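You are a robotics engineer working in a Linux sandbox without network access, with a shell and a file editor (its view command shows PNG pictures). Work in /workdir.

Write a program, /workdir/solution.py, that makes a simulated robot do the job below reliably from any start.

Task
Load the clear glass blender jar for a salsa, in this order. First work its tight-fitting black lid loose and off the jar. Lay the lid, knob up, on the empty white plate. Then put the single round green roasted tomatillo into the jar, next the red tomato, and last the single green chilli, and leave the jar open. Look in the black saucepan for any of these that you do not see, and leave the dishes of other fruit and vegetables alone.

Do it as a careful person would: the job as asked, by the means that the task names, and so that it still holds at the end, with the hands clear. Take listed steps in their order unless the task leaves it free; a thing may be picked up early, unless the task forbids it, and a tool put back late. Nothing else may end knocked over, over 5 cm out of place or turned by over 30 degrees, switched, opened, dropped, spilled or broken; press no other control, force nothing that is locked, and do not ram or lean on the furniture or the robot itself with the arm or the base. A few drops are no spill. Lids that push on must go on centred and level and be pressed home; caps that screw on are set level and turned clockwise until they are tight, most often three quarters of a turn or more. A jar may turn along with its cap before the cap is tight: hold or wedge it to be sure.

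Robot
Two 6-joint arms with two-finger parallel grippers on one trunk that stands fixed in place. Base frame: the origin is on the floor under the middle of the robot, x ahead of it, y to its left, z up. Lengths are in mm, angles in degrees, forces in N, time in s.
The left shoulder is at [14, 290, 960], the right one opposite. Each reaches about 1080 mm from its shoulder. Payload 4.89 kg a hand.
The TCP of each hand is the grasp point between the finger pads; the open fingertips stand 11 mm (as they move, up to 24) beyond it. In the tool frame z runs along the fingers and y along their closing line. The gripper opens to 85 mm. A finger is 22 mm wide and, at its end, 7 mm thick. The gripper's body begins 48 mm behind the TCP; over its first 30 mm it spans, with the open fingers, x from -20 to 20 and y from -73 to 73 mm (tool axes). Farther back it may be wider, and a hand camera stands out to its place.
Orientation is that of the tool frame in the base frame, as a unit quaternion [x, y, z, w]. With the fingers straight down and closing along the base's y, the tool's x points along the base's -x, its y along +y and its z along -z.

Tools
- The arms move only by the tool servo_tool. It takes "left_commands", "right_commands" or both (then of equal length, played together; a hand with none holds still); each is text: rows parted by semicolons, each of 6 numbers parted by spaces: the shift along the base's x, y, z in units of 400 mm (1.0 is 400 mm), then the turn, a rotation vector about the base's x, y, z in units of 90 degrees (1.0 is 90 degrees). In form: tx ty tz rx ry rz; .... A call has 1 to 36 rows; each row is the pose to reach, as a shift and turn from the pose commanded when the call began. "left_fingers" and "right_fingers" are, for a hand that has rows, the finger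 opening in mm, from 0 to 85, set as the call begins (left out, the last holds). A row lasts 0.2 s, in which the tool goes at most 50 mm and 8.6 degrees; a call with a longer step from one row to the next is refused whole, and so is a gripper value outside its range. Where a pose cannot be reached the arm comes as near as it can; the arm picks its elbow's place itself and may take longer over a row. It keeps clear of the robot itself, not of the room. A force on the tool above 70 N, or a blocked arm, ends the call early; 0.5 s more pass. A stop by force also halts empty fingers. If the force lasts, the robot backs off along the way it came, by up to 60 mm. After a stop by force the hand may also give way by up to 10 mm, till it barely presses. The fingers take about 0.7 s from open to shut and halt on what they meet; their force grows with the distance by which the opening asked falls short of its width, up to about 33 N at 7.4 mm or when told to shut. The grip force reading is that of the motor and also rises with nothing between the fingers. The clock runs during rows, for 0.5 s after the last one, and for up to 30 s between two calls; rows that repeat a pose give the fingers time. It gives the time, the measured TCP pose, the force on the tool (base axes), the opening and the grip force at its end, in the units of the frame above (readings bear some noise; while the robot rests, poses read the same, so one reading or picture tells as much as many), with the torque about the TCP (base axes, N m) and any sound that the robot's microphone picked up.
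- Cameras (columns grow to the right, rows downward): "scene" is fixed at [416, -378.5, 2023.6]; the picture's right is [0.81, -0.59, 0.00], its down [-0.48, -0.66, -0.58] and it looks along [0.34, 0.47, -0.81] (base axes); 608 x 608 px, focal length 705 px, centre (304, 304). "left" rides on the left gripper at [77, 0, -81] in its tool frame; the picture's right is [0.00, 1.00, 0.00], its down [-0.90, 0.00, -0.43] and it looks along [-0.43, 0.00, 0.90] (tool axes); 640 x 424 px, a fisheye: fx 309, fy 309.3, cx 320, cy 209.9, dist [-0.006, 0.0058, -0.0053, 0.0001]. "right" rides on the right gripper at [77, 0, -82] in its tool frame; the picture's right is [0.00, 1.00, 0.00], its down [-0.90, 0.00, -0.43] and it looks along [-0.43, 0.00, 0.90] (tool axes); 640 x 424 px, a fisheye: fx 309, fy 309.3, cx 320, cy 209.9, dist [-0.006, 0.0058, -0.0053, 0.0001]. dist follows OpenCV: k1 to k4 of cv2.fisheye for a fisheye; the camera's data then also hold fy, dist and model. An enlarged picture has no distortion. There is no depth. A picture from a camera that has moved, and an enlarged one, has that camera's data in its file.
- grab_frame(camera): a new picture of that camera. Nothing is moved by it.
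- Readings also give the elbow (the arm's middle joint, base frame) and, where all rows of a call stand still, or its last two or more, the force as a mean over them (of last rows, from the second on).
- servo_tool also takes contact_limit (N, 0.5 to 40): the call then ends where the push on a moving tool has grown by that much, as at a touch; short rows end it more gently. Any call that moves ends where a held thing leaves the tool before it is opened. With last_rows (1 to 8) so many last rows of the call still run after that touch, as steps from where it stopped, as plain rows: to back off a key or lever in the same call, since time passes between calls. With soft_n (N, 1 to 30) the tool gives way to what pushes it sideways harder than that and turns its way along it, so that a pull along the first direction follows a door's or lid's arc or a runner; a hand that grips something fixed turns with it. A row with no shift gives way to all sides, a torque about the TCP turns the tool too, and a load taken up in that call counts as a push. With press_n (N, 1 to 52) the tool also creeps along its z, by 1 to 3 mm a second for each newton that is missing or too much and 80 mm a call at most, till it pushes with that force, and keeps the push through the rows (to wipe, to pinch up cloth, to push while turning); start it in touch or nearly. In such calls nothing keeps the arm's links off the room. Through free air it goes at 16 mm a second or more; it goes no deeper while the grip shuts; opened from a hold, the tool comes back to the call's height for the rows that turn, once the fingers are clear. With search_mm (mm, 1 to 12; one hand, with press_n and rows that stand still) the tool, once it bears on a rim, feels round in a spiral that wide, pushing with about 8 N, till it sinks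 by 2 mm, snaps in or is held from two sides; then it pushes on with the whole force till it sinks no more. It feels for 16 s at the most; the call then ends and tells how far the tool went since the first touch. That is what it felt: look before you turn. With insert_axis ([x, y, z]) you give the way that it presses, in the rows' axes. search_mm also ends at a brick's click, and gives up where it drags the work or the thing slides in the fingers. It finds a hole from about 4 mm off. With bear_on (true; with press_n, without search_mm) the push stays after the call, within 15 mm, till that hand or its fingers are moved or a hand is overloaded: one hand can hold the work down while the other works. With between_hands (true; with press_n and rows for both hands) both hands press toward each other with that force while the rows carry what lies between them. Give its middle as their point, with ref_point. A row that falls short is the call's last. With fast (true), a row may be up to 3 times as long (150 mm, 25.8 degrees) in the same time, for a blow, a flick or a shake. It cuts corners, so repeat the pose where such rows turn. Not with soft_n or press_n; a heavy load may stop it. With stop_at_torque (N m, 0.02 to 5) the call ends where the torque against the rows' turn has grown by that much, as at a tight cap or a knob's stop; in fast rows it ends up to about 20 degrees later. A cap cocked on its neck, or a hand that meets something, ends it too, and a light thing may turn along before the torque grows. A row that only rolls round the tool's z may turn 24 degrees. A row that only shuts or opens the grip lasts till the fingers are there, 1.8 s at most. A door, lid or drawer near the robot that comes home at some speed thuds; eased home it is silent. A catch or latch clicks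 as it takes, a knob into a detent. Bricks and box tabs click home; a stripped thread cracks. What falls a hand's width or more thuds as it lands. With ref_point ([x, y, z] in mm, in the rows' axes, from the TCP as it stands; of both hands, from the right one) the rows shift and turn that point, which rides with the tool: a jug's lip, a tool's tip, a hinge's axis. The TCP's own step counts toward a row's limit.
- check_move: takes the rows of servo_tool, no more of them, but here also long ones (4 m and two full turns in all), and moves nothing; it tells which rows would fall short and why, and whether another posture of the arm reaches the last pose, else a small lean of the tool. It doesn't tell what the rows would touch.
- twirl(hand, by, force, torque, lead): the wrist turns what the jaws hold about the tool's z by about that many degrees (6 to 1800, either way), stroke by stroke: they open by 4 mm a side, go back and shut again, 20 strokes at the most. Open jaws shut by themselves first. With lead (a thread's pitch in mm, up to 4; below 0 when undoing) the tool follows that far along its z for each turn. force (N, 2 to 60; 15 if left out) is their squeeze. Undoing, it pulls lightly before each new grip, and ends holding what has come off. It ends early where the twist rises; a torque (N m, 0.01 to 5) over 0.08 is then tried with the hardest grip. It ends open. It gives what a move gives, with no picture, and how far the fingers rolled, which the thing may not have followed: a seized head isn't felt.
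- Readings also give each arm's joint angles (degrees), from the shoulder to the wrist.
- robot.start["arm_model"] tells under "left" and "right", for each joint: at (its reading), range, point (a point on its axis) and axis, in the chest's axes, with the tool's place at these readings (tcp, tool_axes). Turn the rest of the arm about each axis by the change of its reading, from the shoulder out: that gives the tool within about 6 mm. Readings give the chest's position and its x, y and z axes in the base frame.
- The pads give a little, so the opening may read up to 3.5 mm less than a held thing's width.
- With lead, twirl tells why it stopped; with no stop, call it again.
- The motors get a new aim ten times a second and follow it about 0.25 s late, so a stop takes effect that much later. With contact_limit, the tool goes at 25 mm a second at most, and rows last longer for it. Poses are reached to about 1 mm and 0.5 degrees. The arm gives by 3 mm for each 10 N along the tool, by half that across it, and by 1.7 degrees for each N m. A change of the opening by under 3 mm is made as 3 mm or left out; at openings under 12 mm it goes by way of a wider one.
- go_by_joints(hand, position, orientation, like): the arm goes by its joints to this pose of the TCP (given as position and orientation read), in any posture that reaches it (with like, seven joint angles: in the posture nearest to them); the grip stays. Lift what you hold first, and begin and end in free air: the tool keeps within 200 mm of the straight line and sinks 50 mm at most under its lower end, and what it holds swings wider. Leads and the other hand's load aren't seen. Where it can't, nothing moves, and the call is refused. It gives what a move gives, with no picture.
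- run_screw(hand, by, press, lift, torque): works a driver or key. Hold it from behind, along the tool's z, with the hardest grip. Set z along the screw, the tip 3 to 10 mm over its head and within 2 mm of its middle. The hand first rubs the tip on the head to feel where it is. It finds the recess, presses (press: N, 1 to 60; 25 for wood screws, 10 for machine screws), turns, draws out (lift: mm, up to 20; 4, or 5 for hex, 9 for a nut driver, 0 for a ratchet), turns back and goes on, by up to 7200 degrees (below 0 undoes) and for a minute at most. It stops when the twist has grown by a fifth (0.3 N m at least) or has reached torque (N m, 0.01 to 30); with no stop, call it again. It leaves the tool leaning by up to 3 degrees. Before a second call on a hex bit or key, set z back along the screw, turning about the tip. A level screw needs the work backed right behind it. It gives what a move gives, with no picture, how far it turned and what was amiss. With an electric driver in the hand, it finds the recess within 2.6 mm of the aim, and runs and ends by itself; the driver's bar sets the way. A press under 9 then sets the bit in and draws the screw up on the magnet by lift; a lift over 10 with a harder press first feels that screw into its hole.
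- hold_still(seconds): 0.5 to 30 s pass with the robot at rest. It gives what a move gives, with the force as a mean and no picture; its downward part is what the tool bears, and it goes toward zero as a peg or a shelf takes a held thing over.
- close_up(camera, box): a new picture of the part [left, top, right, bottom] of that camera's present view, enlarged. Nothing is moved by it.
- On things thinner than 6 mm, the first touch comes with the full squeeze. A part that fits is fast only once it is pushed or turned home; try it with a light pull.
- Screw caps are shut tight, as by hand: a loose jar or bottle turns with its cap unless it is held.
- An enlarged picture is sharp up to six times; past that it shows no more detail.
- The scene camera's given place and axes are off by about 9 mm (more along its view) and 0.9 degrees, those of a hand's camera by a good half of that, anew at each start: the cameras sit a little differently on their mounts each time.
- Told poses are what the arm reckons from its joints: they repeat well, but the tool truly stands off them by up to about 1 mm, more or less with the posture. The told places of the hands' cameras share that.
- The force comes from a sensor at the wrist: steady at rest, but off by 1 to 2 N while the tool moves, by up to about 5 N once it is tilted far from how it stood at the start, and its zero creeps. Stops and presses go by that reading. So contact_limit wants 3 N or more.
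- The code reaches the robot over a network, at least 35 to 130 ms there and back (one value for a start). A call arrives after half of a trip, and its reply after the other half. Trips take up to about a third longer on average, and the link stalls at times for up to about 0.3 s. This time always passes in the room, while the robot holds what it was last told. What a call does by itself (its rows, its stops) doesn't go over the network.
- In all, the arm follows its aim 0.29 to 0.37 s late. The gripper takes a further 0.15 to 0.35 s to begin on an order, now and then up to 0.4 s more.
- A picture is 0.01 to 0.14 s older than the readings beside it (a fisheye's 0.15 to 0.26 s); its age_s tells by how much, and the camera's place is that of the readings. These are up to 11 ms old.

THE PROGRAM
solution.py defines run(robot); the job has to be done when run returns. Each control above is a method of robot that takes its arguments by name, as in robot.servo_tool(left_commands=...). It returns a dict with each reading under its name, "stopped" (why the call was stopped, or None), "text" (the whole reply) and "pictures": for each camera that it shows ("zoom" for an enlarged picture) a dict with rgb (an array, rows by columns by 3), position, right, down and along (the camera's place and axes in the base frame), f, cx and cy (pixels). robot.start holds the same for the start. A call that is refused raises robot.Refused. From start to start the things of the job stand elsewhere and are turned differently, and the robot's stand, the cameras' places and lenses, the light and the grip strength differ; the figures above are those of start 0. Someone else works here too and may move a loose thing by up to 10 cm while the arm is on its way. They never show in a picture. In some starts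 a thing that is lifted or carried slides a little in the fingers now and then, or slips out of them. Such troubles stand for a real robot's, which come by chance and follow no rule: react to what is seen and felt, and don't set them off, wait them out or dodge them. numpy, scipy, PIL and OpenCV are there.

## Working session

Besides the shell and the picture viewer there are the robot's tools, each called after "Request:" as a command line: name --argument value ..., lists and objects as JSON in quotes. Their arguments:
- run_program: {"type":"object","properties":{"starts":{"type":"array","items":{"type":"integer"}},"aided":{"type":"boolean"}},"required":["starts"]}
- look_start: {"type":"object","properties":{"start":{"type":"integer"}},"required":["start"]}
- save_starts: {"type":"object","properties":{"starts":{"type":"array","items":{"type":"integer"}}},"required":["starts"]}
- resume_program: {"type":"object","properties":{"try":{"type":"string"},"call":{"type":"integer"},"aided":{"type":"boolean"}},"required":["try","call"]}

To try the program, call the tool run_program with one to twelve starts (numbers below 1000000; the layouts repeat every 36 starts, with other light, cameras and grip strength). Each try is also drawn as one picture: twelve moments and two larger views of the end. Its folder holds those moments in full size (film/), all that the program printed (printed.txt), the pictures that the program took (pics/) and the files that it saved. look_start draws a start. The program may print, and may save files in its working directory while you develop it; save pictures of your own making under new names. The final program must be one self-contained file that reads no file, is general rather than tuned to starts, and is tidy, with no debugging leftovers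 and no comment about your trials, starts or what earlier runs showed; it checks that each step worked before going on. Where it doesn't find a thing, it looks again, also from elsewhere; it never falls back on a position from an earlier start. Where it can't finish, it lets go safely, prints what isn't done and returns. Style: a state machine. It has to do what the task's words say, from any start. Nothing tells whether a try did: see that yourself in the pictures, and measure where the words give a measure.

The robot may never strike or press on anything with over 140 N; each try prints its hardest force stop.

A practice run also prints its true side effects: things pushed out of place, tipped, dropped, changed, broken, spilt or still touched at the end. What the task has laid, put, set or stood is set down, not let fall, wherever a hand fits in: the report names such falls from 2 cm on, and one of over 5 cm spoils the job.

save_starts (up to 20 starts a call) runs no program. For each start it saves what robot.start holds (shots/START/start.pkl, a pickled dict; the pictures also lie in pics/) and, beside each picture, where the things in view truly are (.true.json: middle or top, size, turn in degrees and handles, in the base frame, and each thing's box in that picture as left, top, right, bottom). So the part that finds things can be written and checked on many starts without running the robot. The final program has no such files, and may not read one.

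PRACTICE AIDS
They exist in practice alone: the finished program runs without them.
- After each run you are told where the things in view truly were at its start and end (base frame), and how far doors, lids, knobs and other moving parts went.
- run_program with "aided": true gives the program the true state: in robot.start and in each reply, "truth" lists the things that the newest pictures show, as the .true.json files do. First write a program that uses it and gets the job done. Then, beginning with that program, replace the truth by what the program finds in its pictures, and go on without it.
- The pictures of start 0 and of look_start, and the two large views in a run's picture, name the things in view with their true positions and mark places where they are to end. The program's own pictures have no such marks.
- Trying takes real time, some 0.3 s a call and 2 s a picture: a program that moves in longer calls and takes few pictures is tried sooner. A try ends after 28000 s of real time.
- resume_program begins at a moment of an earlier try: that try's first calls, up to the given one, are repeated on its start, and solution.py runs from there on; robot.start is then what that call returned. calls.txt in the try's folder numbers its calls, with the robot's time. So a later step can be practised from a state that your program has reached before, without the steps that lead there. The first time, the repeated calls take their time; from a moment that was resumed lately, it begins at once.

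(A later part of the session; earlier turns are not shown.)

View /workdir/ends_068.png

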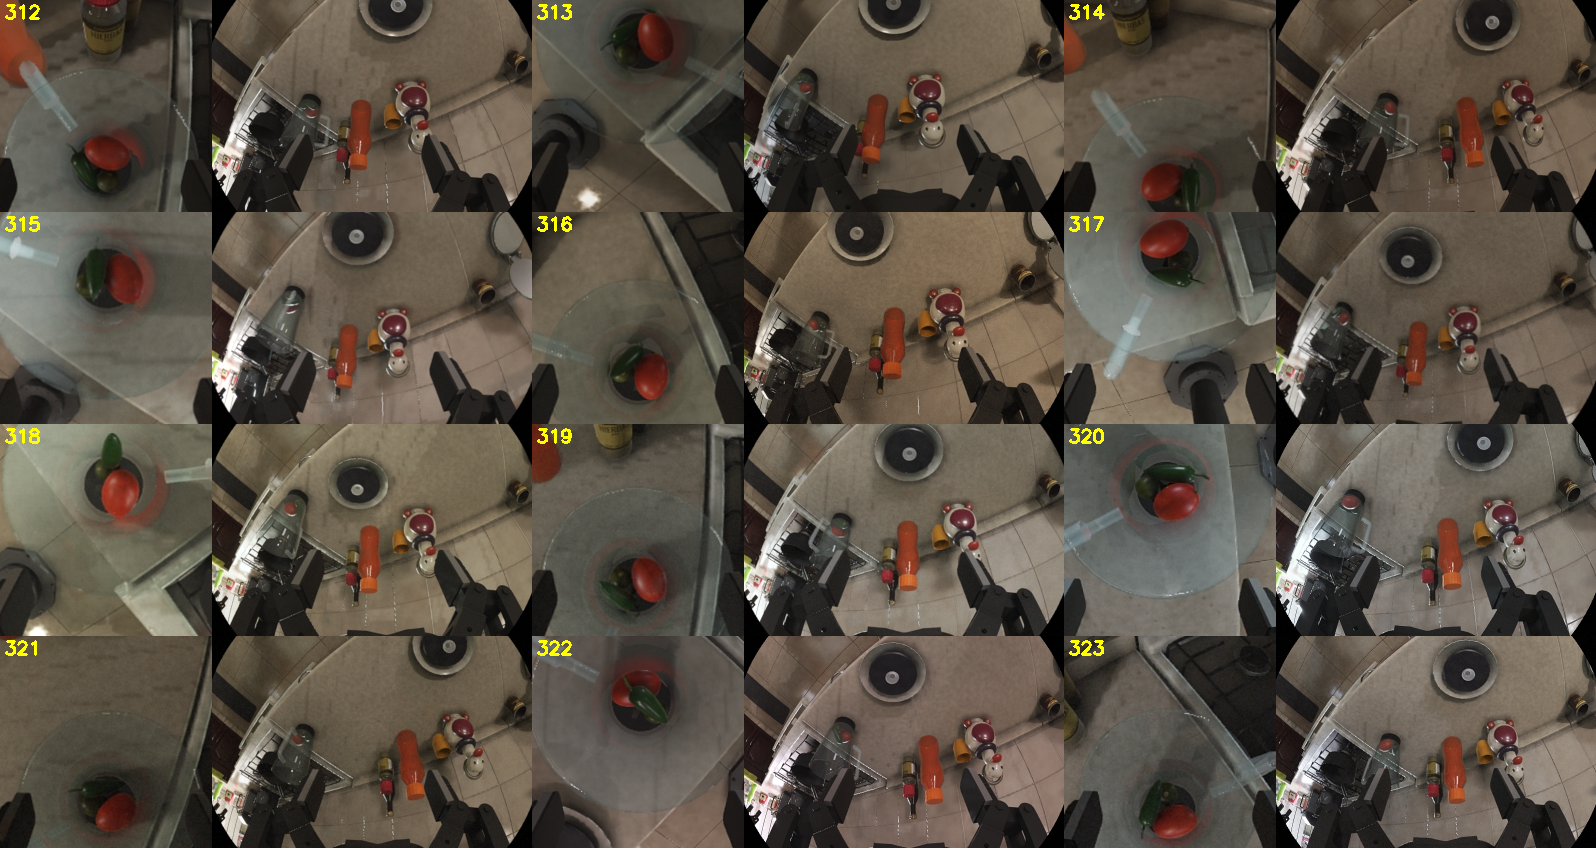

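Request:
run_program --starts '[324,325,326,327,328,329,330,331,332,333,334,335]'

```text
start 324: the program ran to its end; ended at 314 s after 234 calls; force stops 0; side effects: none; picture: runs/069_start324/film.png
truly, at the start (base frame, mm): blender jar middle [1045.0, 94.0, 1017.0], turned -12.0 degrees; blender lid middle [1022.0, 99.0, 1150.0], turned -12.0 degrees; enamel plate middle [849.0, 638.0, 911.0], turned 47.0 degrees; roasted tomatillo middle [939.0, -284.0, 964.0], turned -93.0 degrees; plum tomato middle [901.0, -205.0, 972.0], turned -95.0 degrees; jalapeno chilli middle [935.0, 270.0, 911.0], turned -8.0 degrees
truly, at the end (base frame, mm): blender jar middle [1036.0, 95.0, 1017.0], turned -17.0 degrees; blender lid middle [850.0, 638.0, 927.0], turned -119.0 degrees; enamel plate middle [849.0, 638.0, 911.0], turned 47.0 degrees; roasted tomatillo middle [1028.0, 122.0, 937.0], turned -45.0 degrees; plum tomato middle [1003.0, 83.0, 949.0], turned 140.0 degrees; jalapeno chilli middle [1038.0, 124.0, 966.0], turned -37.0 degrees
truly, parts that move: hood fan switch slides from 0 (shut) to 35 (open) mm: 0 at the start, 0 to 0 on the way, 0 at the end; blender rotor turns from 0 (shut) to 360 (open) degrees: -0 at the start, -49 to 0.2 on the way, -49 at the end; pot drawer slides from 0 (shut) to 350 (open) mm: 0 at the start, 0 to 0 on the way, 0 at the end; oven knob turns from 0 (shut) to 240 (open) degrees: 0 at the start, 0 to 0 on the way, 0 at the end; oven light button slides from 0 (shut) to 4 (open) mm: -0 at the start, -0 to -0 on the way, -0 at the end; pan drawer slides from 0 (shut) to 350 (open) mm: 0 at the start, 0 to 0 on the way, 0 at the end; front left burner knob turns from 0 (shut) to 160 (open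) degrees: 0 at the start, 0 to 0 on the way, 0 at the end; back left burner knob turns from 0 (shut) to 160 (open) degrees: 0 at the start, 0 to 0 on the way, 0 at the end
The jar is loaded and open.

start 325: the program ran to its end; ended at 226 s after 161 calls; force stops 0; side effects: none; picture: runs/069_start325/film.png
truly, at the start (base frame, mm): blender jar middle [710.0, 115.0, 1017.0], turned -87.0 degrees; blender lid middle [709.0, 139.0, 1150.0], turned -87.0 degrees; enamel plate middle [845.0, 348.0, 911.0], turned 84.0 degrees; roasted tomatillo middle [889.0, -285.0, 964.0], turned -93.0 degrees; plum tomato middle [851.0, -205.0, 972.0], turned -95.0 degrees; jalapeno chilli middle [870.0, 38.0, 911.0], turned 110.0 degrees
truly, at the end (base frame, mm): blender jar middle [709.0, 115.0, 1017.0], turned -86.0 degrees; blender lid middle [845.0, 347.0, 927.0], turned -97.0 degrees; enamel plate middle [845.0, 348.0, 911.0], turned 84.0 degrees; roasted tomatillo middle [690.0, 118.0, 939.0], turned -94.0 degrees; plum tomato middle [729.0, 144.0, 948.0], turned -83.0 degrees; jalapeno chilli middle [694.0, 121.0, 964.0], turned 131.0 degrees; saucepan middle [903.0, -308.0, 1005.0], turned -52.0 degrees
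truly, parts that move: blender rotor turns from 0 (shut) to 360 (open) degrees: -0 at the start, -0 to 1.5 on the way, 0.8 at the end; oven knob turns from 0 (shut) to 240 (open) degrees: 0 at the start, 0 to 0 on the way, 0 at the end; oven light button slides from 0 (shut) to 4 (open) mm: -0 at the start, -0 to -0 on the way, -0 at the end; front left burner knob turns from 0 (shut) to 160 (open) degrees: 0 at the start, 0 to 0 on the way, 0 at the end; pot drawer slides from 0 (shut) to 350 (open) mm: 0 at the start, 0 to 0 on the way, 0 at the end; pan drawer slides from 0 (shut) to 350 (open) mm: 0 at the start, 0 to 0 on the way, 0 at the end; back left burner knob turns from 0 (shut) to 160 (open) degrees: 0 at the start, 0 to 0 on the way, 0 at the end; centre burner knob turns from 0 (shut) to 160 (open) degrees: 0 at the start, 0 to 0 on the way, 0 at the end
The jar is loaded and open.

start 326: the program ran to its end; ended at 242 s after 191 calls; force stops 0; side effects: none; picture: runs/069_start326/film.png
truly, at the start (base frame, mm): blender jar middle [746.0, 113.0, 1017.0], turned -38.0 degrees; blender lid middle [727.0, 128.0, 1150.0], turned -38.0 degrees; enamel plate middle [809.0, 379.0, 911.0], turned -92.0 degrees; roasted tomatillo middle [889.0, -335.0, 964.0], turned -93.0 degrees; plum tomato middle [851.0, -255.0, 972.0], turned -95.0 degrees; jalapeno chilli middle [969.0, 308.0, 911.0], turned -22.0 degrees
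truly, at the end (base frame, mm): blender jar middle [767.0, 73.0, 1017.0], turned -38.0 degrees; blender lid middle [811.0, 378.0, 927.0], turned -80.0 degrees; enamel plate middle [809.0, 379.0, 911.0], turned -92.0 degrees; roasted tomatillo middle [734.0, 65.0, 938.0], turned -71.0 degrees; plum tomato middle [769.0, 91.0, 953.0], turned -101.0 degrees; jalapeno chilli middle [721.0, 113.0, 958.0], turned 142.0 degrees
truly, parts that move: blender rotor turns from 0 (shut) to 360 (open) degrees: -0 at the start, -0 to 0.1 on the way, 0.1 at the end; pot drawer slides from 0 (shut) to 350 (open) mm: 0 at the start, 0 to 0 on the way, 0 at the end; oven knob turns from 0 (shut) to 240 (open) degrees: 0 at the start, 0 to 0 on the way, 0 at the end; oven light button slides from 0 (shut) to 4 (open) mm: -0 at the start, -0 to -0 on the way, -0 at the end; pan drawer slides from 0 (shut) to 350 (open) mm: 0 at the start, 0 to 0 on the way, 0 at the end; front left burner knob turns from 0 (shut) to 160 (open) degrees: 0 at the start, 0 to 0 on the way, 0 at the end; back left burner knob turns from 0 (shut) to 160 (open) degrees: 0 at the start, 0 to 0 on the way, 0 at the end; centre burner knob turns from 0 (shut) to 160 (open) degrees: 0 at the start, 0 to 0 on the way, 0 at the end
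The jar is loaded and open.

start 327: the program ran to its end; ended at 313 s after 225 calls; force stops 0; side effects: none; picture: runs/069_start327/film.png
truly, at the start (base frame, mm): blender jar middle [914.0, 178.0, 1017.0], turned -93.0 degrees; blender lid middle [915.0, 202.0, 1150.0], turned -93.0 degrees; enamel plate middle [868.0, 440.0, 911.0], turned 152.0 degrees; roasted tomatillo middle [939.0, -285.0, 964.0], turned -93.0 degrees; plum tomato middle [901.0, -205.0, 972.0], turned -95.0 degrees; jalapeno chilli middle [1088.0, 172.0, 911.0], turned -29.0 degrees
truly, at the end (base frame, mm): blender jar middle [913.0, 178.0, 1017.0], turned -94.0 degrees; blender lid middle [870.0, 438.0, 927.0], turned -114.0 degrees; enamel plate middle [868.0, 440.0, 911.0], turned 152.0 degrees; roasted tomatillo middle [927.0, 225.0, 935.0], turned 44.0 degrees; plum tomato middle [927.0, 184.0, 949.0], turned 27.0 degrees; jalapeno chilli middle [881.0, 217.0, 959.0], turned 127.0 degrees
truly, parts that move: blender rotor turns from 0 (shut) to 360 (open) degrees: -0 at the start, -6.4 to -0 on the way, -6.4 at the end; pot drawer slides from 0 (shut) to 350 (open) mm: 0 at the start, 0 to 0 on the way, 0 at the end; oven knob turns from 0 (shut) to 240 (open) degrees: 0 at the start, 0 to 0 on the way, 0 at the end; oven light button slides from 0 (shut) to 4 (open) mm: -0 at the start, -0 to -0 on the way, -0 at the end; pan drawer slides from 0 (shut) to 350 (open) mm: 0 at the start, 0 to 0 on the way, 0 at the end; front left burner knob turns from 0 (shut) to 160 (open) degrees: 0 at the start, 0 to 0 on the way, 0 at the end; back left burner knob turns from 0 (shut) to 160 (open) degrees: 0 at the start, 0 to 0 on the way, 0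 at the end
The jar is loaded and open.

start 328: the program ran to its end; ended at 345 s after 229 calls; force stops 0; side effects: roasted tomatillo is still touched; picture: runs/069_start328/film.png
truly, at the start (base frame, mm): blender jar middle [878.0, 292.0, 1017.0], turned -13.0 degrees; blender lid middle [854.0, 298.0, 1150.0], turned -13.0 degrees; enamel plate middle [765.0, 709.0, 911.0], turned -152.0 degrees; roasted tomatillo middle [889.0, -285.0, 964.0], turned -93.0 degrees; plum tomato middle [851.0, -205.0, 972.0], turned -95.0 degrees; jalapeno chilli middle [994.0, 487.0, 911.0], turned -88.0 degrees
truly, at the end (base frame, mm): blender jar middle [958.0, 322.0, 1017.0], turned -13.0 degrees; blender lid middle [766.0, 707.0, 927.0], turned -98.0 degrees; enamel plate middle [765.0, 709.0, 911.0], turned -152.0 degrees; roasted tomatillo middle [505.0, -444.0, 1330.0], turned 163.0 degrees; plum tomato middle [851.0, -205.0, 972.0], turned -95.0 degrees; jalapeno chilli middle [994.0, 487.0, 911.0], turned -88.0 degrees
truly, parts that move: blender rotor turns from 0 (shut) to 360 (open) degrees: -0 at the start, -0 to -0 on the way, -0 at the end; pot drawer slides from 0 (shut) to 350 (open) mm: 0 at the start, 0 to 0 on the way, 0 at the end; oven knob turns from 0 (shut) to 240 (open) degrees: 0 at the start, 0 to 0 on the way, 0 at the end; pan drawer slides from 0 (shut) to 350 (open) mm: 0 at the start, 0 to 0 on the way, 0 at the end; oven light button slides from 0 (shut) to 4 (open) mm: -0 at the start, -0 to -0 on the way, -0 at the end; front left burner knob turns from 0 (shut) to 160 (open) degrees: 0 at the start, 0 to 0 on the way, 0 at the end; back left burner knob turns from 0 (shut) to 160 (open) degrees: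 0 at the start, 0 to 0 on the way, 0 at the end; centre burner knob turns from 0 (shut) to 160 (open) degrees: 0 at the start, 0 to 0 on the way, 0 at the end
Could not put it into the jar: the right hand cannot reach it.
Could not set it down within reach: there is no free spot.
Could not set it down within reach: there is no free spot.
Could not set it down within reach: there is no free spot.
Could not set it down within reach: there is no free spot.
Could not set it down within reach: there is no free spot.
Could not set it down within reach: there is no free spot.
Could not set it down within reach: there is no free spot.
Could not set it down within reach: there is no free spot.
Could not set it down within reach: there is no free spot.
Could not set it down within reach: there is no free spot.
Could not set it down within reach: there is no free spot.
Could not set it down within reach: there is no free spot.
While giving up: there is no free spot.
Not done: the tomatillo is not in the jar; the tomato is not in the jar; the chilli is not in the jar.

start 329: the program ran to its end; ended at 219 s after 165 calls; force stops 0; side effects: none; picture: runs/069_start329/film.png
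truly, at the start (base frame, mm): blender jar middle [798.0, 82.0, 1017.0], turned -159.0 degrees; blender lid middle [820.0, 91.0, 1150.0], turned -159.0 degrees; enamel plate middle [795.0, 455.0, 911.0], turned 149.0 degrees; roasted tomatillo middle [889.0, -285.0, 964.0], turned -93.0 degrees; plum tomato middle [851.0, -205.0, 972.0], turned -95.0 degrees; jalapeno chilli middle [853.0, 258.0, 911.0], turned 4.0 degrees
truly, at the end (base frame, mm): blender jar middle [798.0, 82.0, 1017.0], turned -159.0 degrees; blender lid middle [796.0, 454.0, 927.0], turned -169.0 degrees; enamel plate middle [795.0, 455.0, 911.0], turned 149.0 degrees; roasted tomatillo middle [797.0, 97.0, 936.0], turned -112.0 degrees; plum tomato middle [832.0, 72.0, 949.0], turned -157.0 degrees; jalapeno chilli middle [822.0, 116.0, 943.0], turned -14.0 degrees; saucepan middle [903.0, -308.0, 1005.0], turned -52.0 degrees
truly, parts that move: blender rotor turns from 0 (shut) to 360 (open) degrees: -0 at the start, -0 to 0.4 on the way, 0.3 at the end; oven knob turns from 0 (shut) to 240 (open) degrees: 0 at the start, 0 to 0 on the way, 0 at the end; oven light button slides from 0 (shut) to 4 (open) mm: -0 at the start, -0 to -0 on the way, -0 at the end; pot drawer slides from 0 (shut) to 350 (open) mm: 0 at the start, 0 to 0 on the way, 0 at the end; pan drawer slides from 0 (shut) to 350 (open) mm: 0 at the start, 0 to 0 on the way, 0 at the end; front left burner knob turns from 0 (shut) to 160 (open) degrees: 0 at the start, 0 to 0 on the way, 0 at the end; back left burner knob turns from 0 (shut) to 160 (open) degrees: 0 at the start, 0 to 0 on the way, 0 at the end; centre burner knob turns from 0 (shut) to 160 (open) degrees: 0 at the start, 0 to 0 on the way, 0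 at the end
The jar is loaded and open.

start 330: the program ran to its end; ended at 309 s after 237 calls; force stops 0; side effects: none; picture: runs/069_start330/film.png
truly, at the start (base frame, mm): blender jar middle [1003.0, 177.0, 1017.0], turned -12.0 degrees; blender lid middle [979.0, 182.0, 1150.0], turned -12.0 degrees; enamel plate middle [823.0, 550.0, 911.0], turned -70.0 degrees; roasted tomatillo middle [939.0, -285.0, 964.0], turned -93.0 degrees; plum tomato middle [901.0, -205.0, 972.0], turned -95.0 degrees; jalapeno chilli middle [959.0, 320.0, 911.0], turned -94.0 degrees
truly, at the end (base frame, mm): blender jar middle [997.0, 170.0, 1017.0], turned -16.0 degrees; blender lid middle [820.0, 550.0, 927.0], turned -131.0 degrees; enamel plate middle [823.0, 550.0, 911.0], turned -70.0 degrees; roasted tomatillo middle [996.0, 188.0, 935.0], turned -82.0 degrees; plum tomato middle [956.0, 162.0, 958.0], turned -110.0 degrees; jalapeno chilli middle [973.0, 190.0, 952.0], turned -59.0 degrees
truly, parts that move: blender rotor turns from 0 (shut) to 360 (open) degrees: -0 at the start, -0 to -0 on the way, 0 at the end; pot drawer slides from 0 (shut) to 350 (open) mm: 0 at the start, 0 to 0 on the way, 0 at the end; oven knob turns from 0 (shut) to 240 (open) degrees: 0 at the start, 0 to 0 on the way, 0 at the end; oven light button slides from 0 (shut) to 4 (open) mm: -0 at the start, -0 to -0 on the way, -0 at the end; pan drawer slides from 0 (shut) to 350 (open) mm: 0 at the start, 0 to 0 on the way, 0 at the end; front left burner knob turns from 0 (shut) to 160 (open) degrees: 0 at the start, 0 to 0 on the way, 0 at the end; back left burner knob turns from 0 (shut) to 160 (open) degrees: 0 at the start, 0 to 0 on the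 way, 0 at the end; centre burner knob turns from 0 (shut) to 160 (open) degrees: 0 at the start, 0 to 0 on the way, 0 at the end
The jar is loaded and open.

start 331: the program ran to its end; ended at 235 s after 161 calls; force stops 0; side effects: none; picture: runs/069_start331/film.png
truly, at the start (base frame, mm): blender jar middle [686.0, 28.0, 1017.0], turned -137.0 degrees; blender lid middle [704.0, 45.0, 1150.0], turned -137.0 degrees; enamel plate middle [791.0, 421.0, 911.0], turned 136.0 degrees; roasted tomatillo middle [839.0, -335.0, 964.0], turned -93.0 degrees; plum tomato middle [801.0, -255.0, 972.0], turned -95.0 degrees; jalapeno chilli middle [951.0, 220.0, 911.0], turned -8.0 degrees
truly, at the end (base frame, mm): blender jar middle [687.0, 28.0, 1017.0], turned -137.0 degrees; blender lid middle [792.0, 421.0, 927.0], turned -137.0 degrees; enamel plate middle [791.0, 421.0, 911.0], turned 136.0 degrees; roasted tomatillo middle [678.0, 43.0, 938.0], turned 164.0 degrees; plum tomato middle [725.0, 45.0, 947.0], turned -88.0 degrees; jalapeno chilli middle [683.0, 68.0, 953.0], turned -159.0 degrees; saucepan middle [853.0, -358.0, 1005.0], turned -52.0 degrees
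truly, parts that move: blender rotor turns from 0 (shut) to 360 (open) degrees: -0 at the start, -0.5 to 0.3 on the way, -0.2 at the end; oven knob turns from 0 (shut) to 240 (open) degrees: 0 at the start, 0 to 0 on the way, 0 at the end; oven light button slides from 0 (shut) to 4 (open) mm: -0 at the start, -0 to -0 on the way, -0 at the end; front left burner knob turns from 0 (shut) to 160 (open) degrees: 0 at the start, 0 to 0 on the way, 0 at the end; pot drawer slides from 0 (shut) to 350 (open) mm: 0 at the start, 0 to 0 on the way, 0 at the end; pan drawer slides from 0 (shut) to 350 (open) mm: 0 at the start, 0 to 0 on the way, 0 at the end; back left burner knob turns from 0 (shut) to 160 (open) degrees: 0 at the start, 0 to 0 on the way, 0 at the end
The jar is loaded and open.

start 332: the program ran to its end; ended at 229 s after 167 calls; force stops 0; side effects: none; picture: runs/069_start332/film.png
truly, at the start (base frame, mm): blender jar middle [831.0, 123.0, 1017.0], turned -92.0 degrees; blender lid middle [832.0, 147.0, 1150.0], turned -92.0 degrees; enamel plate middle [861.0, 685.0, 911.0], turned -70.0 degrees; roasted tomatillo middle [889.0, -285.0, 964.0], turned -93.0 degrees; plum tomato middle [851.0, -205.0, 972.0], turned -95.0 degrees; jalapeno chilli middle [899.0, 408.0, 911.0], turned 45.0 degrees
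truly, at the end (base frame, mm): blender jar middle [832.0, 123.0, 1017.0], turned -92.0 degrees; blender lid middle [859.0, 687.0, 927.0], turned -52.0 degrees; enamel plate middle [861.0, 685.0, 911.0], turned -70.0 degrees; roasted tomatillo middle [820.0, 128.0, 935.0], turned -97.0 degrees; plum tomato middle [852.0, 157.0, 947.0], turned 133.0 degrees; jalapeno chilli middle [812.0, 155.0, 959.0], turned -36.0 degrees; saucepan middle [903.0, -308.0, 1005.0], turned -52.0 degrees
truly, parts that move: blender rotor turns from 0 (shut) to 360 (open) degrees: -0 at the start, -0 to 7.9 on the way, 7.9 at the end; oven knob turns from 0 (shut) to 240 (open) degrees: 0 at the start, 0 to 0 on the way, 0 at the end; oven light button slides from 0 (shut) to 4 (open) mm: -0 at the start, -0 to -0 on the way, -0 at the end; pot drawer slides from 0 (shut) to 350 (open) mm: 0 at the start, 0 to 0 on the way, 0 at the end; pan drawer slides from 0 (shut) to 350 (open) mm: 0 at the start, 0 to 0 on the way, 0 at the end; front left burner knob turns from 0 (shut) to 160 (open) degrees: 0 at the start, 0 to 0 on the way, 0 at the end; back left burner knob turns from 0 (shut) to 160 (open) degrees: 0 at the start, 0 to 0 on the way, 0 at the end
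The jar is loaded and open.

start 333: the program ran to its end; ended at 232 s after 165 calls; force stops 0; side effects: none; picture: runs/069_start333/film.png
truly, at the start (base frame, mm): blender jar middle [855.0, 121.0, 1017.0], turned -158.0 degrees; blender lid middle [877.0, 131.0, 1150.0], turned -158.0 degrees; enamel plate middle [877.0, 702.0, 911.0], turned 179.0 degrees; roasted tomatillo middle [889.0, -285.0, 964.0], turned -93.0 degrees; plum tomato middle [851.0, -205.0, 972.0], turned -95.0 degrees; jalapeno chilli middle [917.0, 322.0, 911.0], turned 88.0 degrees
truly, at the end (base frame, mm): blender jar middle [856.0, 120.0, 1017.0], turned -157.0 degrees; blender lid middle [877.0, 700.0, 927.0], turned -127.0 degrees; enamel plate middle [877.0, 702.0, 911.0], turned 179.0 degrees; roasted tomatillo middle [865.0, 105.0, 938.0], turned -31.0 degrees; plum tomato middle [901.0, 134.0, 952.0], turned -89.0 degrees; jalapeno chilli middle [866.0, 129.0, 953.0], turned -58.0 degrees; saucepan middle [903.0, -308.0, 1005.0], turned -52.0 degrees
truly, parts that move: blender rotor turns from 0 (shut) to 360 (open) degrees: -0 at the start, -3.2 to -0 on the way, -3 at the end; oven knob turns from 0 (shut) to 240 (open) degrees: 0 at the start, 0 to 0 on the way, 0 at the end; oven light button slides from 0 (shut) to 4 (open) mm: -0 at the start, -0 to -0 on the way, -0 at the end; pot drawer slides from 0 (shut) to 350 (open) mm: 0 at the start, 0 to 0 on the way, 0 at the end; pan drawer slides from 0 (shut) to 350 (open) mm: 0 at the start, 0 to 0 on the way, 0 at the end; front left burner knob turns from 0 (shut) to 160 (open) degrees: 0 at the start, 0 to 0 on the way, 0 at the end
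The jar is loaded and open.

start 334: the program ran to its end; ended at 234 s after 161 calls; force stops 0; side effects: none; picture: runs/069_start334/film.png
truly, at the start (base frame, mm): blender jar middle [753.0, 122.0, 1017.0], turned 176.0 degrees; blender lid middle [777.0, 120.0, 1150.0], turned 176.0 degrees; enamel plate middle [865.0, 536.0, 911.0], turned -66.0 degrees; roasted tomatillo middle [889.0, -284.0, 964.0], turned -93.0 degrees; plum tomato middle [851.0, -205.0, 972.0], turned -95.0 degrees; jalapeno chilli middle [1015.0, 32.0, 911.0], turned -102.0 degrees
truly, at the end (base frame, mm): blender jar middle [753.0, 121.0, 1017.0], turned 176.0 degrees; blender lid middle [864.0, 535.0, 927.0], turned -174.0 degrees; enamel plate middle [865.0, 536.0, 911.0], turned -66.0 degrees; roasted tomatillo middle [752.0, 108.0, 938.0], turned -82.0 degrees; plum tomato middle [796.0, 109.0, 947.0], turned -123.0 degrees; jalapeno chilli middle [744.0, 133.0, 952.0], turned -150.0 degrees; saucepan middle [903.0, -308.0, 1005.0], turned -52.0 degrees
truly, parts that move: blender rotor turns from 0 (shut) to 360 (open) degrees: -0 at the start, -1.4 to 0.3 on the way, -1.4 at the end; oven knob turns from 0 (shut) to 240 (open) degrees: 0 at the start, 0 to 0 on the way, 0 at the end; pot drawer slides from 0 (shut) to 350 (open) mm: 0 at the start, 0 to 0 on the way, 0 at the end; oven light button slides from 0 (shut) to 4 (open) mm: -0 at the start, -0 to -0 on the way, -0 at the end; pan drawer slides from 0 (shut) to 350 (open) mm: 0 at the start, 0 to 0 on the way, 0 at the end; front left burner knob turns from 0 (shut) to 160 (open) degrees: 0 at the start, 0 to 0 on the way, 0 at the end
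The jar is loaded and open.

start 335: the program ran to its end; ended at 298 s after 220 calls; force stops 0; side effects: none; picture: runs/069_start335/film.png
truly, at the start (base frame, mm): blender jar middle [834.0, 163.0, 1017.0], turned -126.0 degrees; blender lid middle [848.0, 183.0, 1150.0], turned -126.0 degrees; enamel plate middle [786.0, 616.0, 911.0], turned 158.0 degrees; roasted tomatillo middle [889.0, -285.0, 964.0], turned -93.0 degrees; plum tomato middle [851.0, -205.0, 972.0], turned -95.0 degrees; jalapeno chilli middle [1041.0, 200.0, 911.0], turned -166.0 degrees
truly, at the end (base frame, mm): blender jar middle [834.0, 165.0, 1017.0], turned -126.0 degrees; blender lid middle [785.0, 615.0, 927.0], turned -126.0 degrees; enamel plate middle [786.0, 616.0, 911.0], turned 158.0 degrees; roasted tomatillo middle [867.0, 169.0, 937.0], turned 98.0 degrees; plum tomato middle [848.0, 206.0, 951.0], turned -166.0 degrees; jalapeno chilli middle [832.0, 165.0, 937.0], turned 132.0 degrees; saucepan middle [903.0, -308.0, 1005.0], turned -52.0 degrees
truly, parts that move: blender rotor turns from 0 (shut) to 360 (open) degrees: -0 at the start, -0.4 to 1.1 on the way, 0.8 at the end; pot drawer slides from 0 (shut) to 350 (open) mm: 0 at the start, 0 to 0 on the way, 0 at the end; pan drawer slides from 0 (shut) to 350 (open) mm: 0 at the start, 0 to 0 on the way, 0 at the end; oven knob turns from 0 (shut) to 240 (open) degrees: 0 at the start, 0 to 0 on the way, 0 at the end; oven light button slides from 0 (shut) to 4 (open) mm: -0 at the start, -0 to -0 on the way, -0 at the end; front left burner knob turns from 0 (shut) to 160 (open) degrees: 0 at the start, 0 to 0 on the way, 0 at the end; back left burner knob turns from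 0 (shut) to 160 (open) degrees: 0 at the start, 0 to 0 on the way, 0 at the end; centre burner knob turns from 0 (shut) to 160 (open) degrees: 0 at the start, 0 to 0 on the way, 0 at the end
The jar is loaded and open.
```

View /workdir/runs/069_start328/film.png

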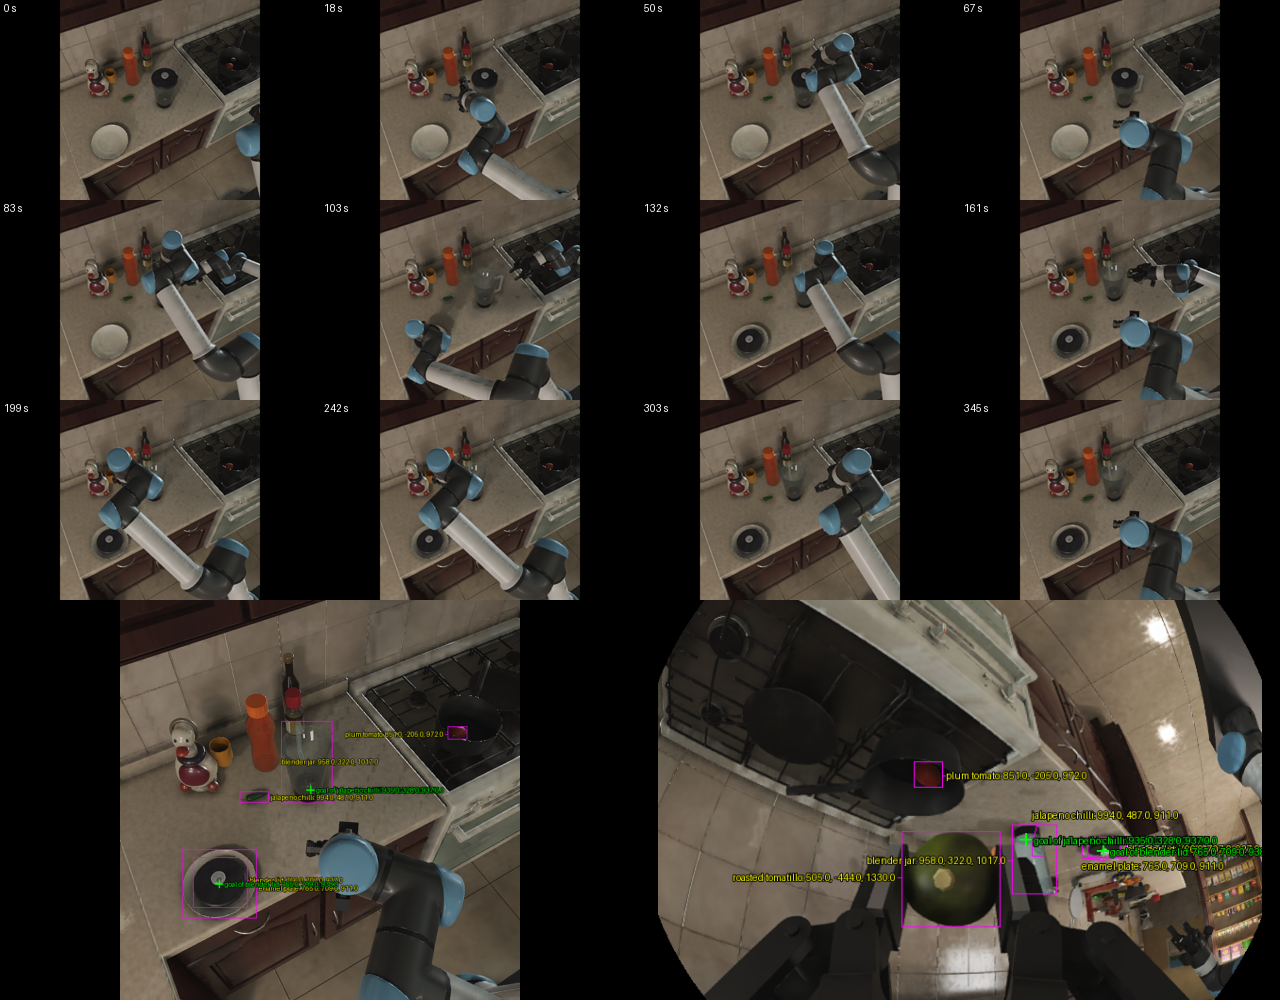

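```bash
cd /workdir && cat dev/mock.py && cat dev/mockall.sh dev/hard.sh dev/mc.sh dev/replay.sh && cat dev/hook_fault.py
```

```text
import sys,copy,io,contextlib,os,time; sys.path.insert(0,'/workdir/dev')
import util, numpy as np, glob
src=''.join(open(f).read() for f in sorted(glob.glob('/workdir/src/[a-g]_*.py')))+open('/workdir/dev/hook_log.py').read()+open('/workdir/dev/hook_truth.py').read()
src+='''
_MOCK=True
'''
os.makedirs('/tmp/mock',exist_ok=True); open('/tmp/mock/sol.py','w').write(src)
MODE=os.environ.get('MODE')
class Mock:
    class Refused(Exception): pass
    def __init__(s,i,M,seed=0):
        s.M=M; s.start=util.start(i); s.T=copy.deepcopy(util.truth(i)); s.start['truth']=copy.deepcopy(list(s.T.values()))
        s.r={k:v for k,v in s.start.items() if k not in('pictures','truth')}; s.att={}; s.lidon=True; s.clock=0
        s.rng=np.random.default_rng(seed); s.done=False; s.note=''; s.T0=copy.deepcopy(s.T); s.victim=s.rng.choice(['roasted tomatillo','plum tomato','jalapeno chilli'])
    def pose(s,h): return np.array(s.r[h+'_position']),s.M['Rotation'].from_quat(s.r[h+'_orientation']).as_matrix()
    def reply(s):
        s.r['clock']=s.clock; return {**copy.deepcopy(s.r),'truth':copy.deepcopy(list(s.T.values()))}
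    def grab_frame(s,camera): return {'pictures':{camera:s.pose(camera)},'truth':copy.deepcopy(list(s.T.values()))}
    def free(s,c,r,skip):
        M=s.M; w=M['_R'].job.world; o=M['_off'](); ax=M['_jar']()[0]
        ok=c[0]>648+o[0]+r*0.7 and c[1]>-35+o[1]+r*0.7 and c[0]<1230+o[0]-r
        for m,rr in [(s.T['enamel plate']['centre'],106),(s.T['jalapeno chilli']['centre'],30 if skip!='chilli' else -99),(ax,52 if skip!='jar' else -99)]+[(p[0],p[1]) for p in w.clutter]:
            ok&=np.linalg.norm(np.subtract(m[:2],c[:2]))>r+rr
        return ok
    def trouble(s,h,P1):
        M=s.M; rng=s.rng
        if MODE=='jar' and not s.done and not s.lidon and 'blender jar' not in s.att.values() and M['_R'].state=='lay_lid':
            s.done=True; ax=M['_jar']()[0]
            for _ in range(200):
                d=rng.uniform(50,100)*M['heading'](rng.uniform(0,360))
                if s.free(ax+d,60,'jar'): break
            else: return
            t=s.T['blender jar']; t['centre']=list(t['centre']+d); t['handles']=[list(t['handles'][0]+d)]; s.note='jar %s>%s'%(ax[:2].astype(int),(ax+d)[:2].astype(int))
        n=s.att.get(h)
        if MODE=='slip' and not s.done and n==s.victim and M['_R'].state=='deliver':
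            s.done=True; t=s.T[n]; a=np.array(s.T0[n]['centre']); b=M['_jar']()[0]; w=M['_R'].job.world
            for _ in range(200):
                c=a+rng.uniform(0,0.8)*(b-a)+rng.normal(0,45,3); r=np.linalg.norm((c-w.pan)[:2])
                if (s.free(c,22,'chilli' if 'chilli' in n else '') or c[1]<w.corner[1]-45 and c[0]>w.corner[0]+60 and not 72<r<135) and (n=='plum tomato' or np.linalg.norm((c-s.T['plum tomato']['centre'])[:2])>50): break
            c[2]=w.ground(c)+{'j':11,'p':25,'r':17}[n[0]]; t['centre']=list(c); t['yaw']=rng.uniform(-180,180); s.att.pop(h); s.r[h+'_grip_force']=0
            s.note='%s %s jar %s pan %s'%(n.split()[1],c.astype(int),b[:2].astype(int),w.pan[:2].astype(int))
    def check_move(s,**kw): return {}
    def hold_still(s,seconds): return s.reply()
    def servo_tool(s,**kw):
        M=s.M; Rot=M['Rotation']; h='left' if 'left_commands' in kw else 'right'
        rows=np.array([[float(v) for v in r.split()] for r in kw[h+'_commands'].split(';')]); assert len(rows)<=36
        p,R=s.pose(h); P=np.vstack([p,p+rows[:,:3]*400]); Q=np.concatenate([[R],Rot.from_rotvec(rows[:,3:]*90,degrees=True).as_matrix()@R])
        assert np.linalg.norm(np.diff(P,axis=0),axis=1).max()<=50, np.linalg.norm(np.diff(P,axis=0),axis=1)
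        assert M['turn_between'](Q[1:],Q[:-1]).max()<=8.6, M['turn_between'](Q[1:],Q[:-1])
        q=M['joints_for'](h,P,Q); assert np.isfinite(q).all() and (np.abs(q[:,5])<175).all(), q
        s.clock+=0.2*len(rows)+0.8+(np.linalg.norm(P[-1]-p)/25 if 'contact_limit' in kw else 0)
        f=kw.get(h+'_fingers')
        if f is not None:
            w=None; name=None
            J=s.T['blender jar']; ax=np.array(J['handles'][0])-106.7*M['heading'](J['yaw'])
            for n,wd,c in (('blender lid',39.5,s.T['blender lid']['handles'][0]),('blender jar',16,J['handles'][0]),('roasted tomatillo',36,None),('plum tomato',46.5,None),('jalapeno chilli',26,None)):
                c=s.T[n]['centre'] if c is None else c
                if np.linalg.norm(p-c)<25: w,name=wd,n
            if w is None and abs(np.linalg.norm((p-ax)[:2])-70)<7 and 1110<p[2]<1146: w,name=6,'blender jar'
            if w is not None and f<w: s.r[h+'_opening']=w; s.r[h+'_grip_force']=min(25,3*(w-f)); s.att[h]=name
            else:
                s.r[h+'_opening']=f; s.r[h+'_grip_force']=0; n=s.att.pop(h,None)
                if n and 'blender' not in n and s.T[n]['centre'][2]>1050: s.T[n]['centre'][2]=940
        P1,Q1=P[-1].copy(),Q[-1]
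        if kw.get('contact_limit',99)<5 and h in s.att and P1[2]<990: P1[2]+=6
        D=Q1@R.T; names=[s.att[h]] if h in s.att else []
        if names==['blender lid'] and s.lidon:
            if len(s.att)==2 and P1[2]>p[2]+10: s.lidon=False
            else: names.append('blender jar')
        for n in names:
            t=s.T[n]; t['centre']=list(P1+D@(np.array(t['centre'])-p)); t['yaw']=M['bearing'](D@M['heading'](t['yaw']))
            if 'handles' in t: t['handles']=[list(P1+D@(np.array(t['handles'][0])-p))]
        s.trouble(h,P1)
        s.r[h+'_position']=[round(float(v),1) for v in P1]; s.r[h+'_orientation']=list(Rot.from_matrix(Q1).as_quat())
        q=M['joints_for'](h,P1,Q1); s.r[h+'_joint angles']=[q[0],q[1],0,*q[2:]]
        return s.reply()
import pickle
MAPS=pickle.load(open('/workdir/dev/maps.pkl','rb'))
os.chdir('/tmp/mock')
for i in ([int(a) for a in sys.argv[1:]] or range(36)):
    M={'__name__':'__main__'}; exec(compile(src,'/tmp/mock/sol.py','exec'),M); m=Mock(i%36,M,i); b=io.StringIO()
    if MAPS:
        c=[v for k,v in MAPS.items() if int(k.split('start')[1])==i] or [v for k,v in MAPS.items() if int(k.split('start')[1])%36==i%36]
        if c: M['find_clutter']=lambda views,world,c=c[i//36%len(c)]: c
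    if os.environ.get('NOISE'):
        rng=np.random.default_rng(i); f0=M['find_item']; co=M['find_corner']; dc=np.r_[rng.normal(0,4,2),0]; dm=np.r_[rng.normal(0,4,2),0]; cl=M['find_clutter']
        def fi(kind,*a,f0=f0,M=M,rng=rng):
            it=f0(kind,*a)
            if it is not None: it.middle=it.middle+np.r_[rng.normal(0,2.5,2),0]-(7*M['heading'](it.yaw) if kind.name=='chilli' else 0); it.yaw+=rng.normal(0,5)
            return it
        M['find_item']=fi; M['find_corner']=lambda v,co=co,dc=dc: co(v)+dc
        M['find_clutter']=lambda v,w,cl=cl,dm=dm,dr=rng.uniform(-2,8): [(p+dm,r+dr,t) for p,r,t in cl(v,w)]
    with contextlib.redirect_stdout(b): M['run'](m)
    o=b.getvalue(); open(f'/tmp/mock/{i}.txt','w').write(o)
    L=o.splitlines()
    if MODE:
        bad=[l for l in L if l.startswith(('Could','Not done','While','Trace')) and 'left the fingers' not in l or 'Error' in l]
        print(i,m.note,'slides',o.count('STATE slide_jar'),'|',*sorted(set(bad)),L[-1][4:],flush=True); continue
    print(i,' '.join(l.split()[1] for l in L if l.startswith('STATE'))[:260]); print('    ',*[l for l in L if not l.startswith(('STATE','  #'))][-6:],sep=' / ',flush=True)
#!/bin/bash
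cd /workdir; A=(${@:-$(seq 0 35)}); a=(); b=(); for i in "${!A[@]}"; do if ((i%2)); then a+=(${A[$i]}); else b+=(${A[$i]}); fi; done
(timeout 560 python dev/mock.py ${b[@]} > /tmp/o0 2>&1 & ([ ${#a[@]} -gt 0 ] && timeout 560 python dev/mock.py ${a[@]} || true) > /tmp/o1 2>&1; wait)
cat /tmp/o0 /tmp/o1 | sed 's/calibrate survey //; s/pick deliver peek/PDP/g; s/The jar is loaded and open. . END//; s/ check survey//; s/pull_lid lay_lid/LID/' | paste - - | sort -n | cut -c1-330
#!/bin/bash
# hard.sh first_round last_round layouts...
cd /workdir; export NOISE=1 MODE=${MODE:-none}; f=$1; l=$2; shift 2; A=(); for k in $(seq $f $l); do for x in "$@"; do A+=($((k*36+x))); done; done
a=(); b=(); for i in "${!A[@]}"; do if ((i%2)); then a+=(${A[$i]}); else b+=(${A[$i]}); fi; done
python dev/mock.py ${a[@]} > /tmp/h0 2>&1 & python dev/mock.py ${b[@]} > /tmp/h1 2>&1; wait
cat /tmp/h0 /tmp/h1 | awk '{print $1%36, $0}' | sort -n | grep -v "| clock.*troubles 0" | cut -c1-300; cat /tmp/h0 /tmp/h1 | wc -l
#!/bin/bash
# mc.sh mode first last
cd /workdir; export MODE=$1
(python dev/mock.py $(seq $2 2 $3) > /tmp/mc0 2>&1 & python dev/mock.py $(seq $(($2+1)) 2 $3) > /tmp/mc1 2>&1; wait)
cat /tmp/mc0 /tmp/mc1 | sort -n > /tmp/mc_$1.txt; wc -l < /tmp/mc_$1.txt; grep -v "| clock" /tmp/mc_$1.txt | cut -c1-330
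#!/bin/bash
cd /workdir; (python dev/replay.py "$1" 0 $2 & python dev/replay.py "$1" 1 $2; wait)
python - <<'P'
import pickle,numpy as np
R=sum((pickle.load(open(f'/tmp/replay{i}.pkl','rb')) for i in (0,1)),[])
for k in sorted({r[:2] for r in R}):
    r=[x for x in R if x[:2]==k]; e,a,b=np.array([x[4:] for x in r]).T; i=np.argmin(a-b); j=np.argmax(e)
    print('%-9s %-16s n%3d err %.0f/%.0f/%.0f true %.2f/%.2f false %.2f/%.2f margin %.2f'%(*k,len(r),*np.percentile(e,[50,90,100]),a.min(),np.median(a),np.median(b),b.max(),(a-b).min()),r[i][2][:3]+'_'+r[i][2][9:],r[i][3][:5],'| worst',r[j][2][:3]+'_'+r[j][2][9:],r[j][3][:5])
P


# ======================= DEV: fault injection =======================
_F={}
_review0=Job.review_way
def _review(self):
    _review0(self)
    if not _F:
        rng=np.random.default_rng(int(_R.start['pictures']['left']['rgb'].sum()))
        _F.update(victim=rng.choice(_VICTIMS),share=rng.uniform(0.25,0.8))
        if self.blocked is not None and _SKIP: self.blocked=None; _F['victim']=None
        print('FAULT',_F['victim'],round(_F['share'],2))
Job.review_way=_review
_travel0=Driver.travel
def _travel(self,hand,way,**o):
    j=_R.job; h=j.held
    if h is not None and h.hand==hand and (h.kind.name if h.kind else 'lid')==_F.get('victim') and _R.state in('deliver','lay_lid'):
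        _F['victim']=None
        joints=np.vstack([np.linspace(a,b,400) for a,b in zip(way,way[1:])]); p,f,_=arm_shape(hand,joints[:int(len(joints)*_F['share'])])
        self.follow(hand,p,f); a=self.asked[hand]; print('DROP at',np.round(self.pose(hand)[0]))
        self.fingers(hand,self.opening(hand)+12); self.fingers(hand,a); return False
    return _travel0(self,hand,way,**o)
Driver.travel=_travel
_VICTIMS=['lid','lid','tomato','tomatillo']; _SKIP=True
```

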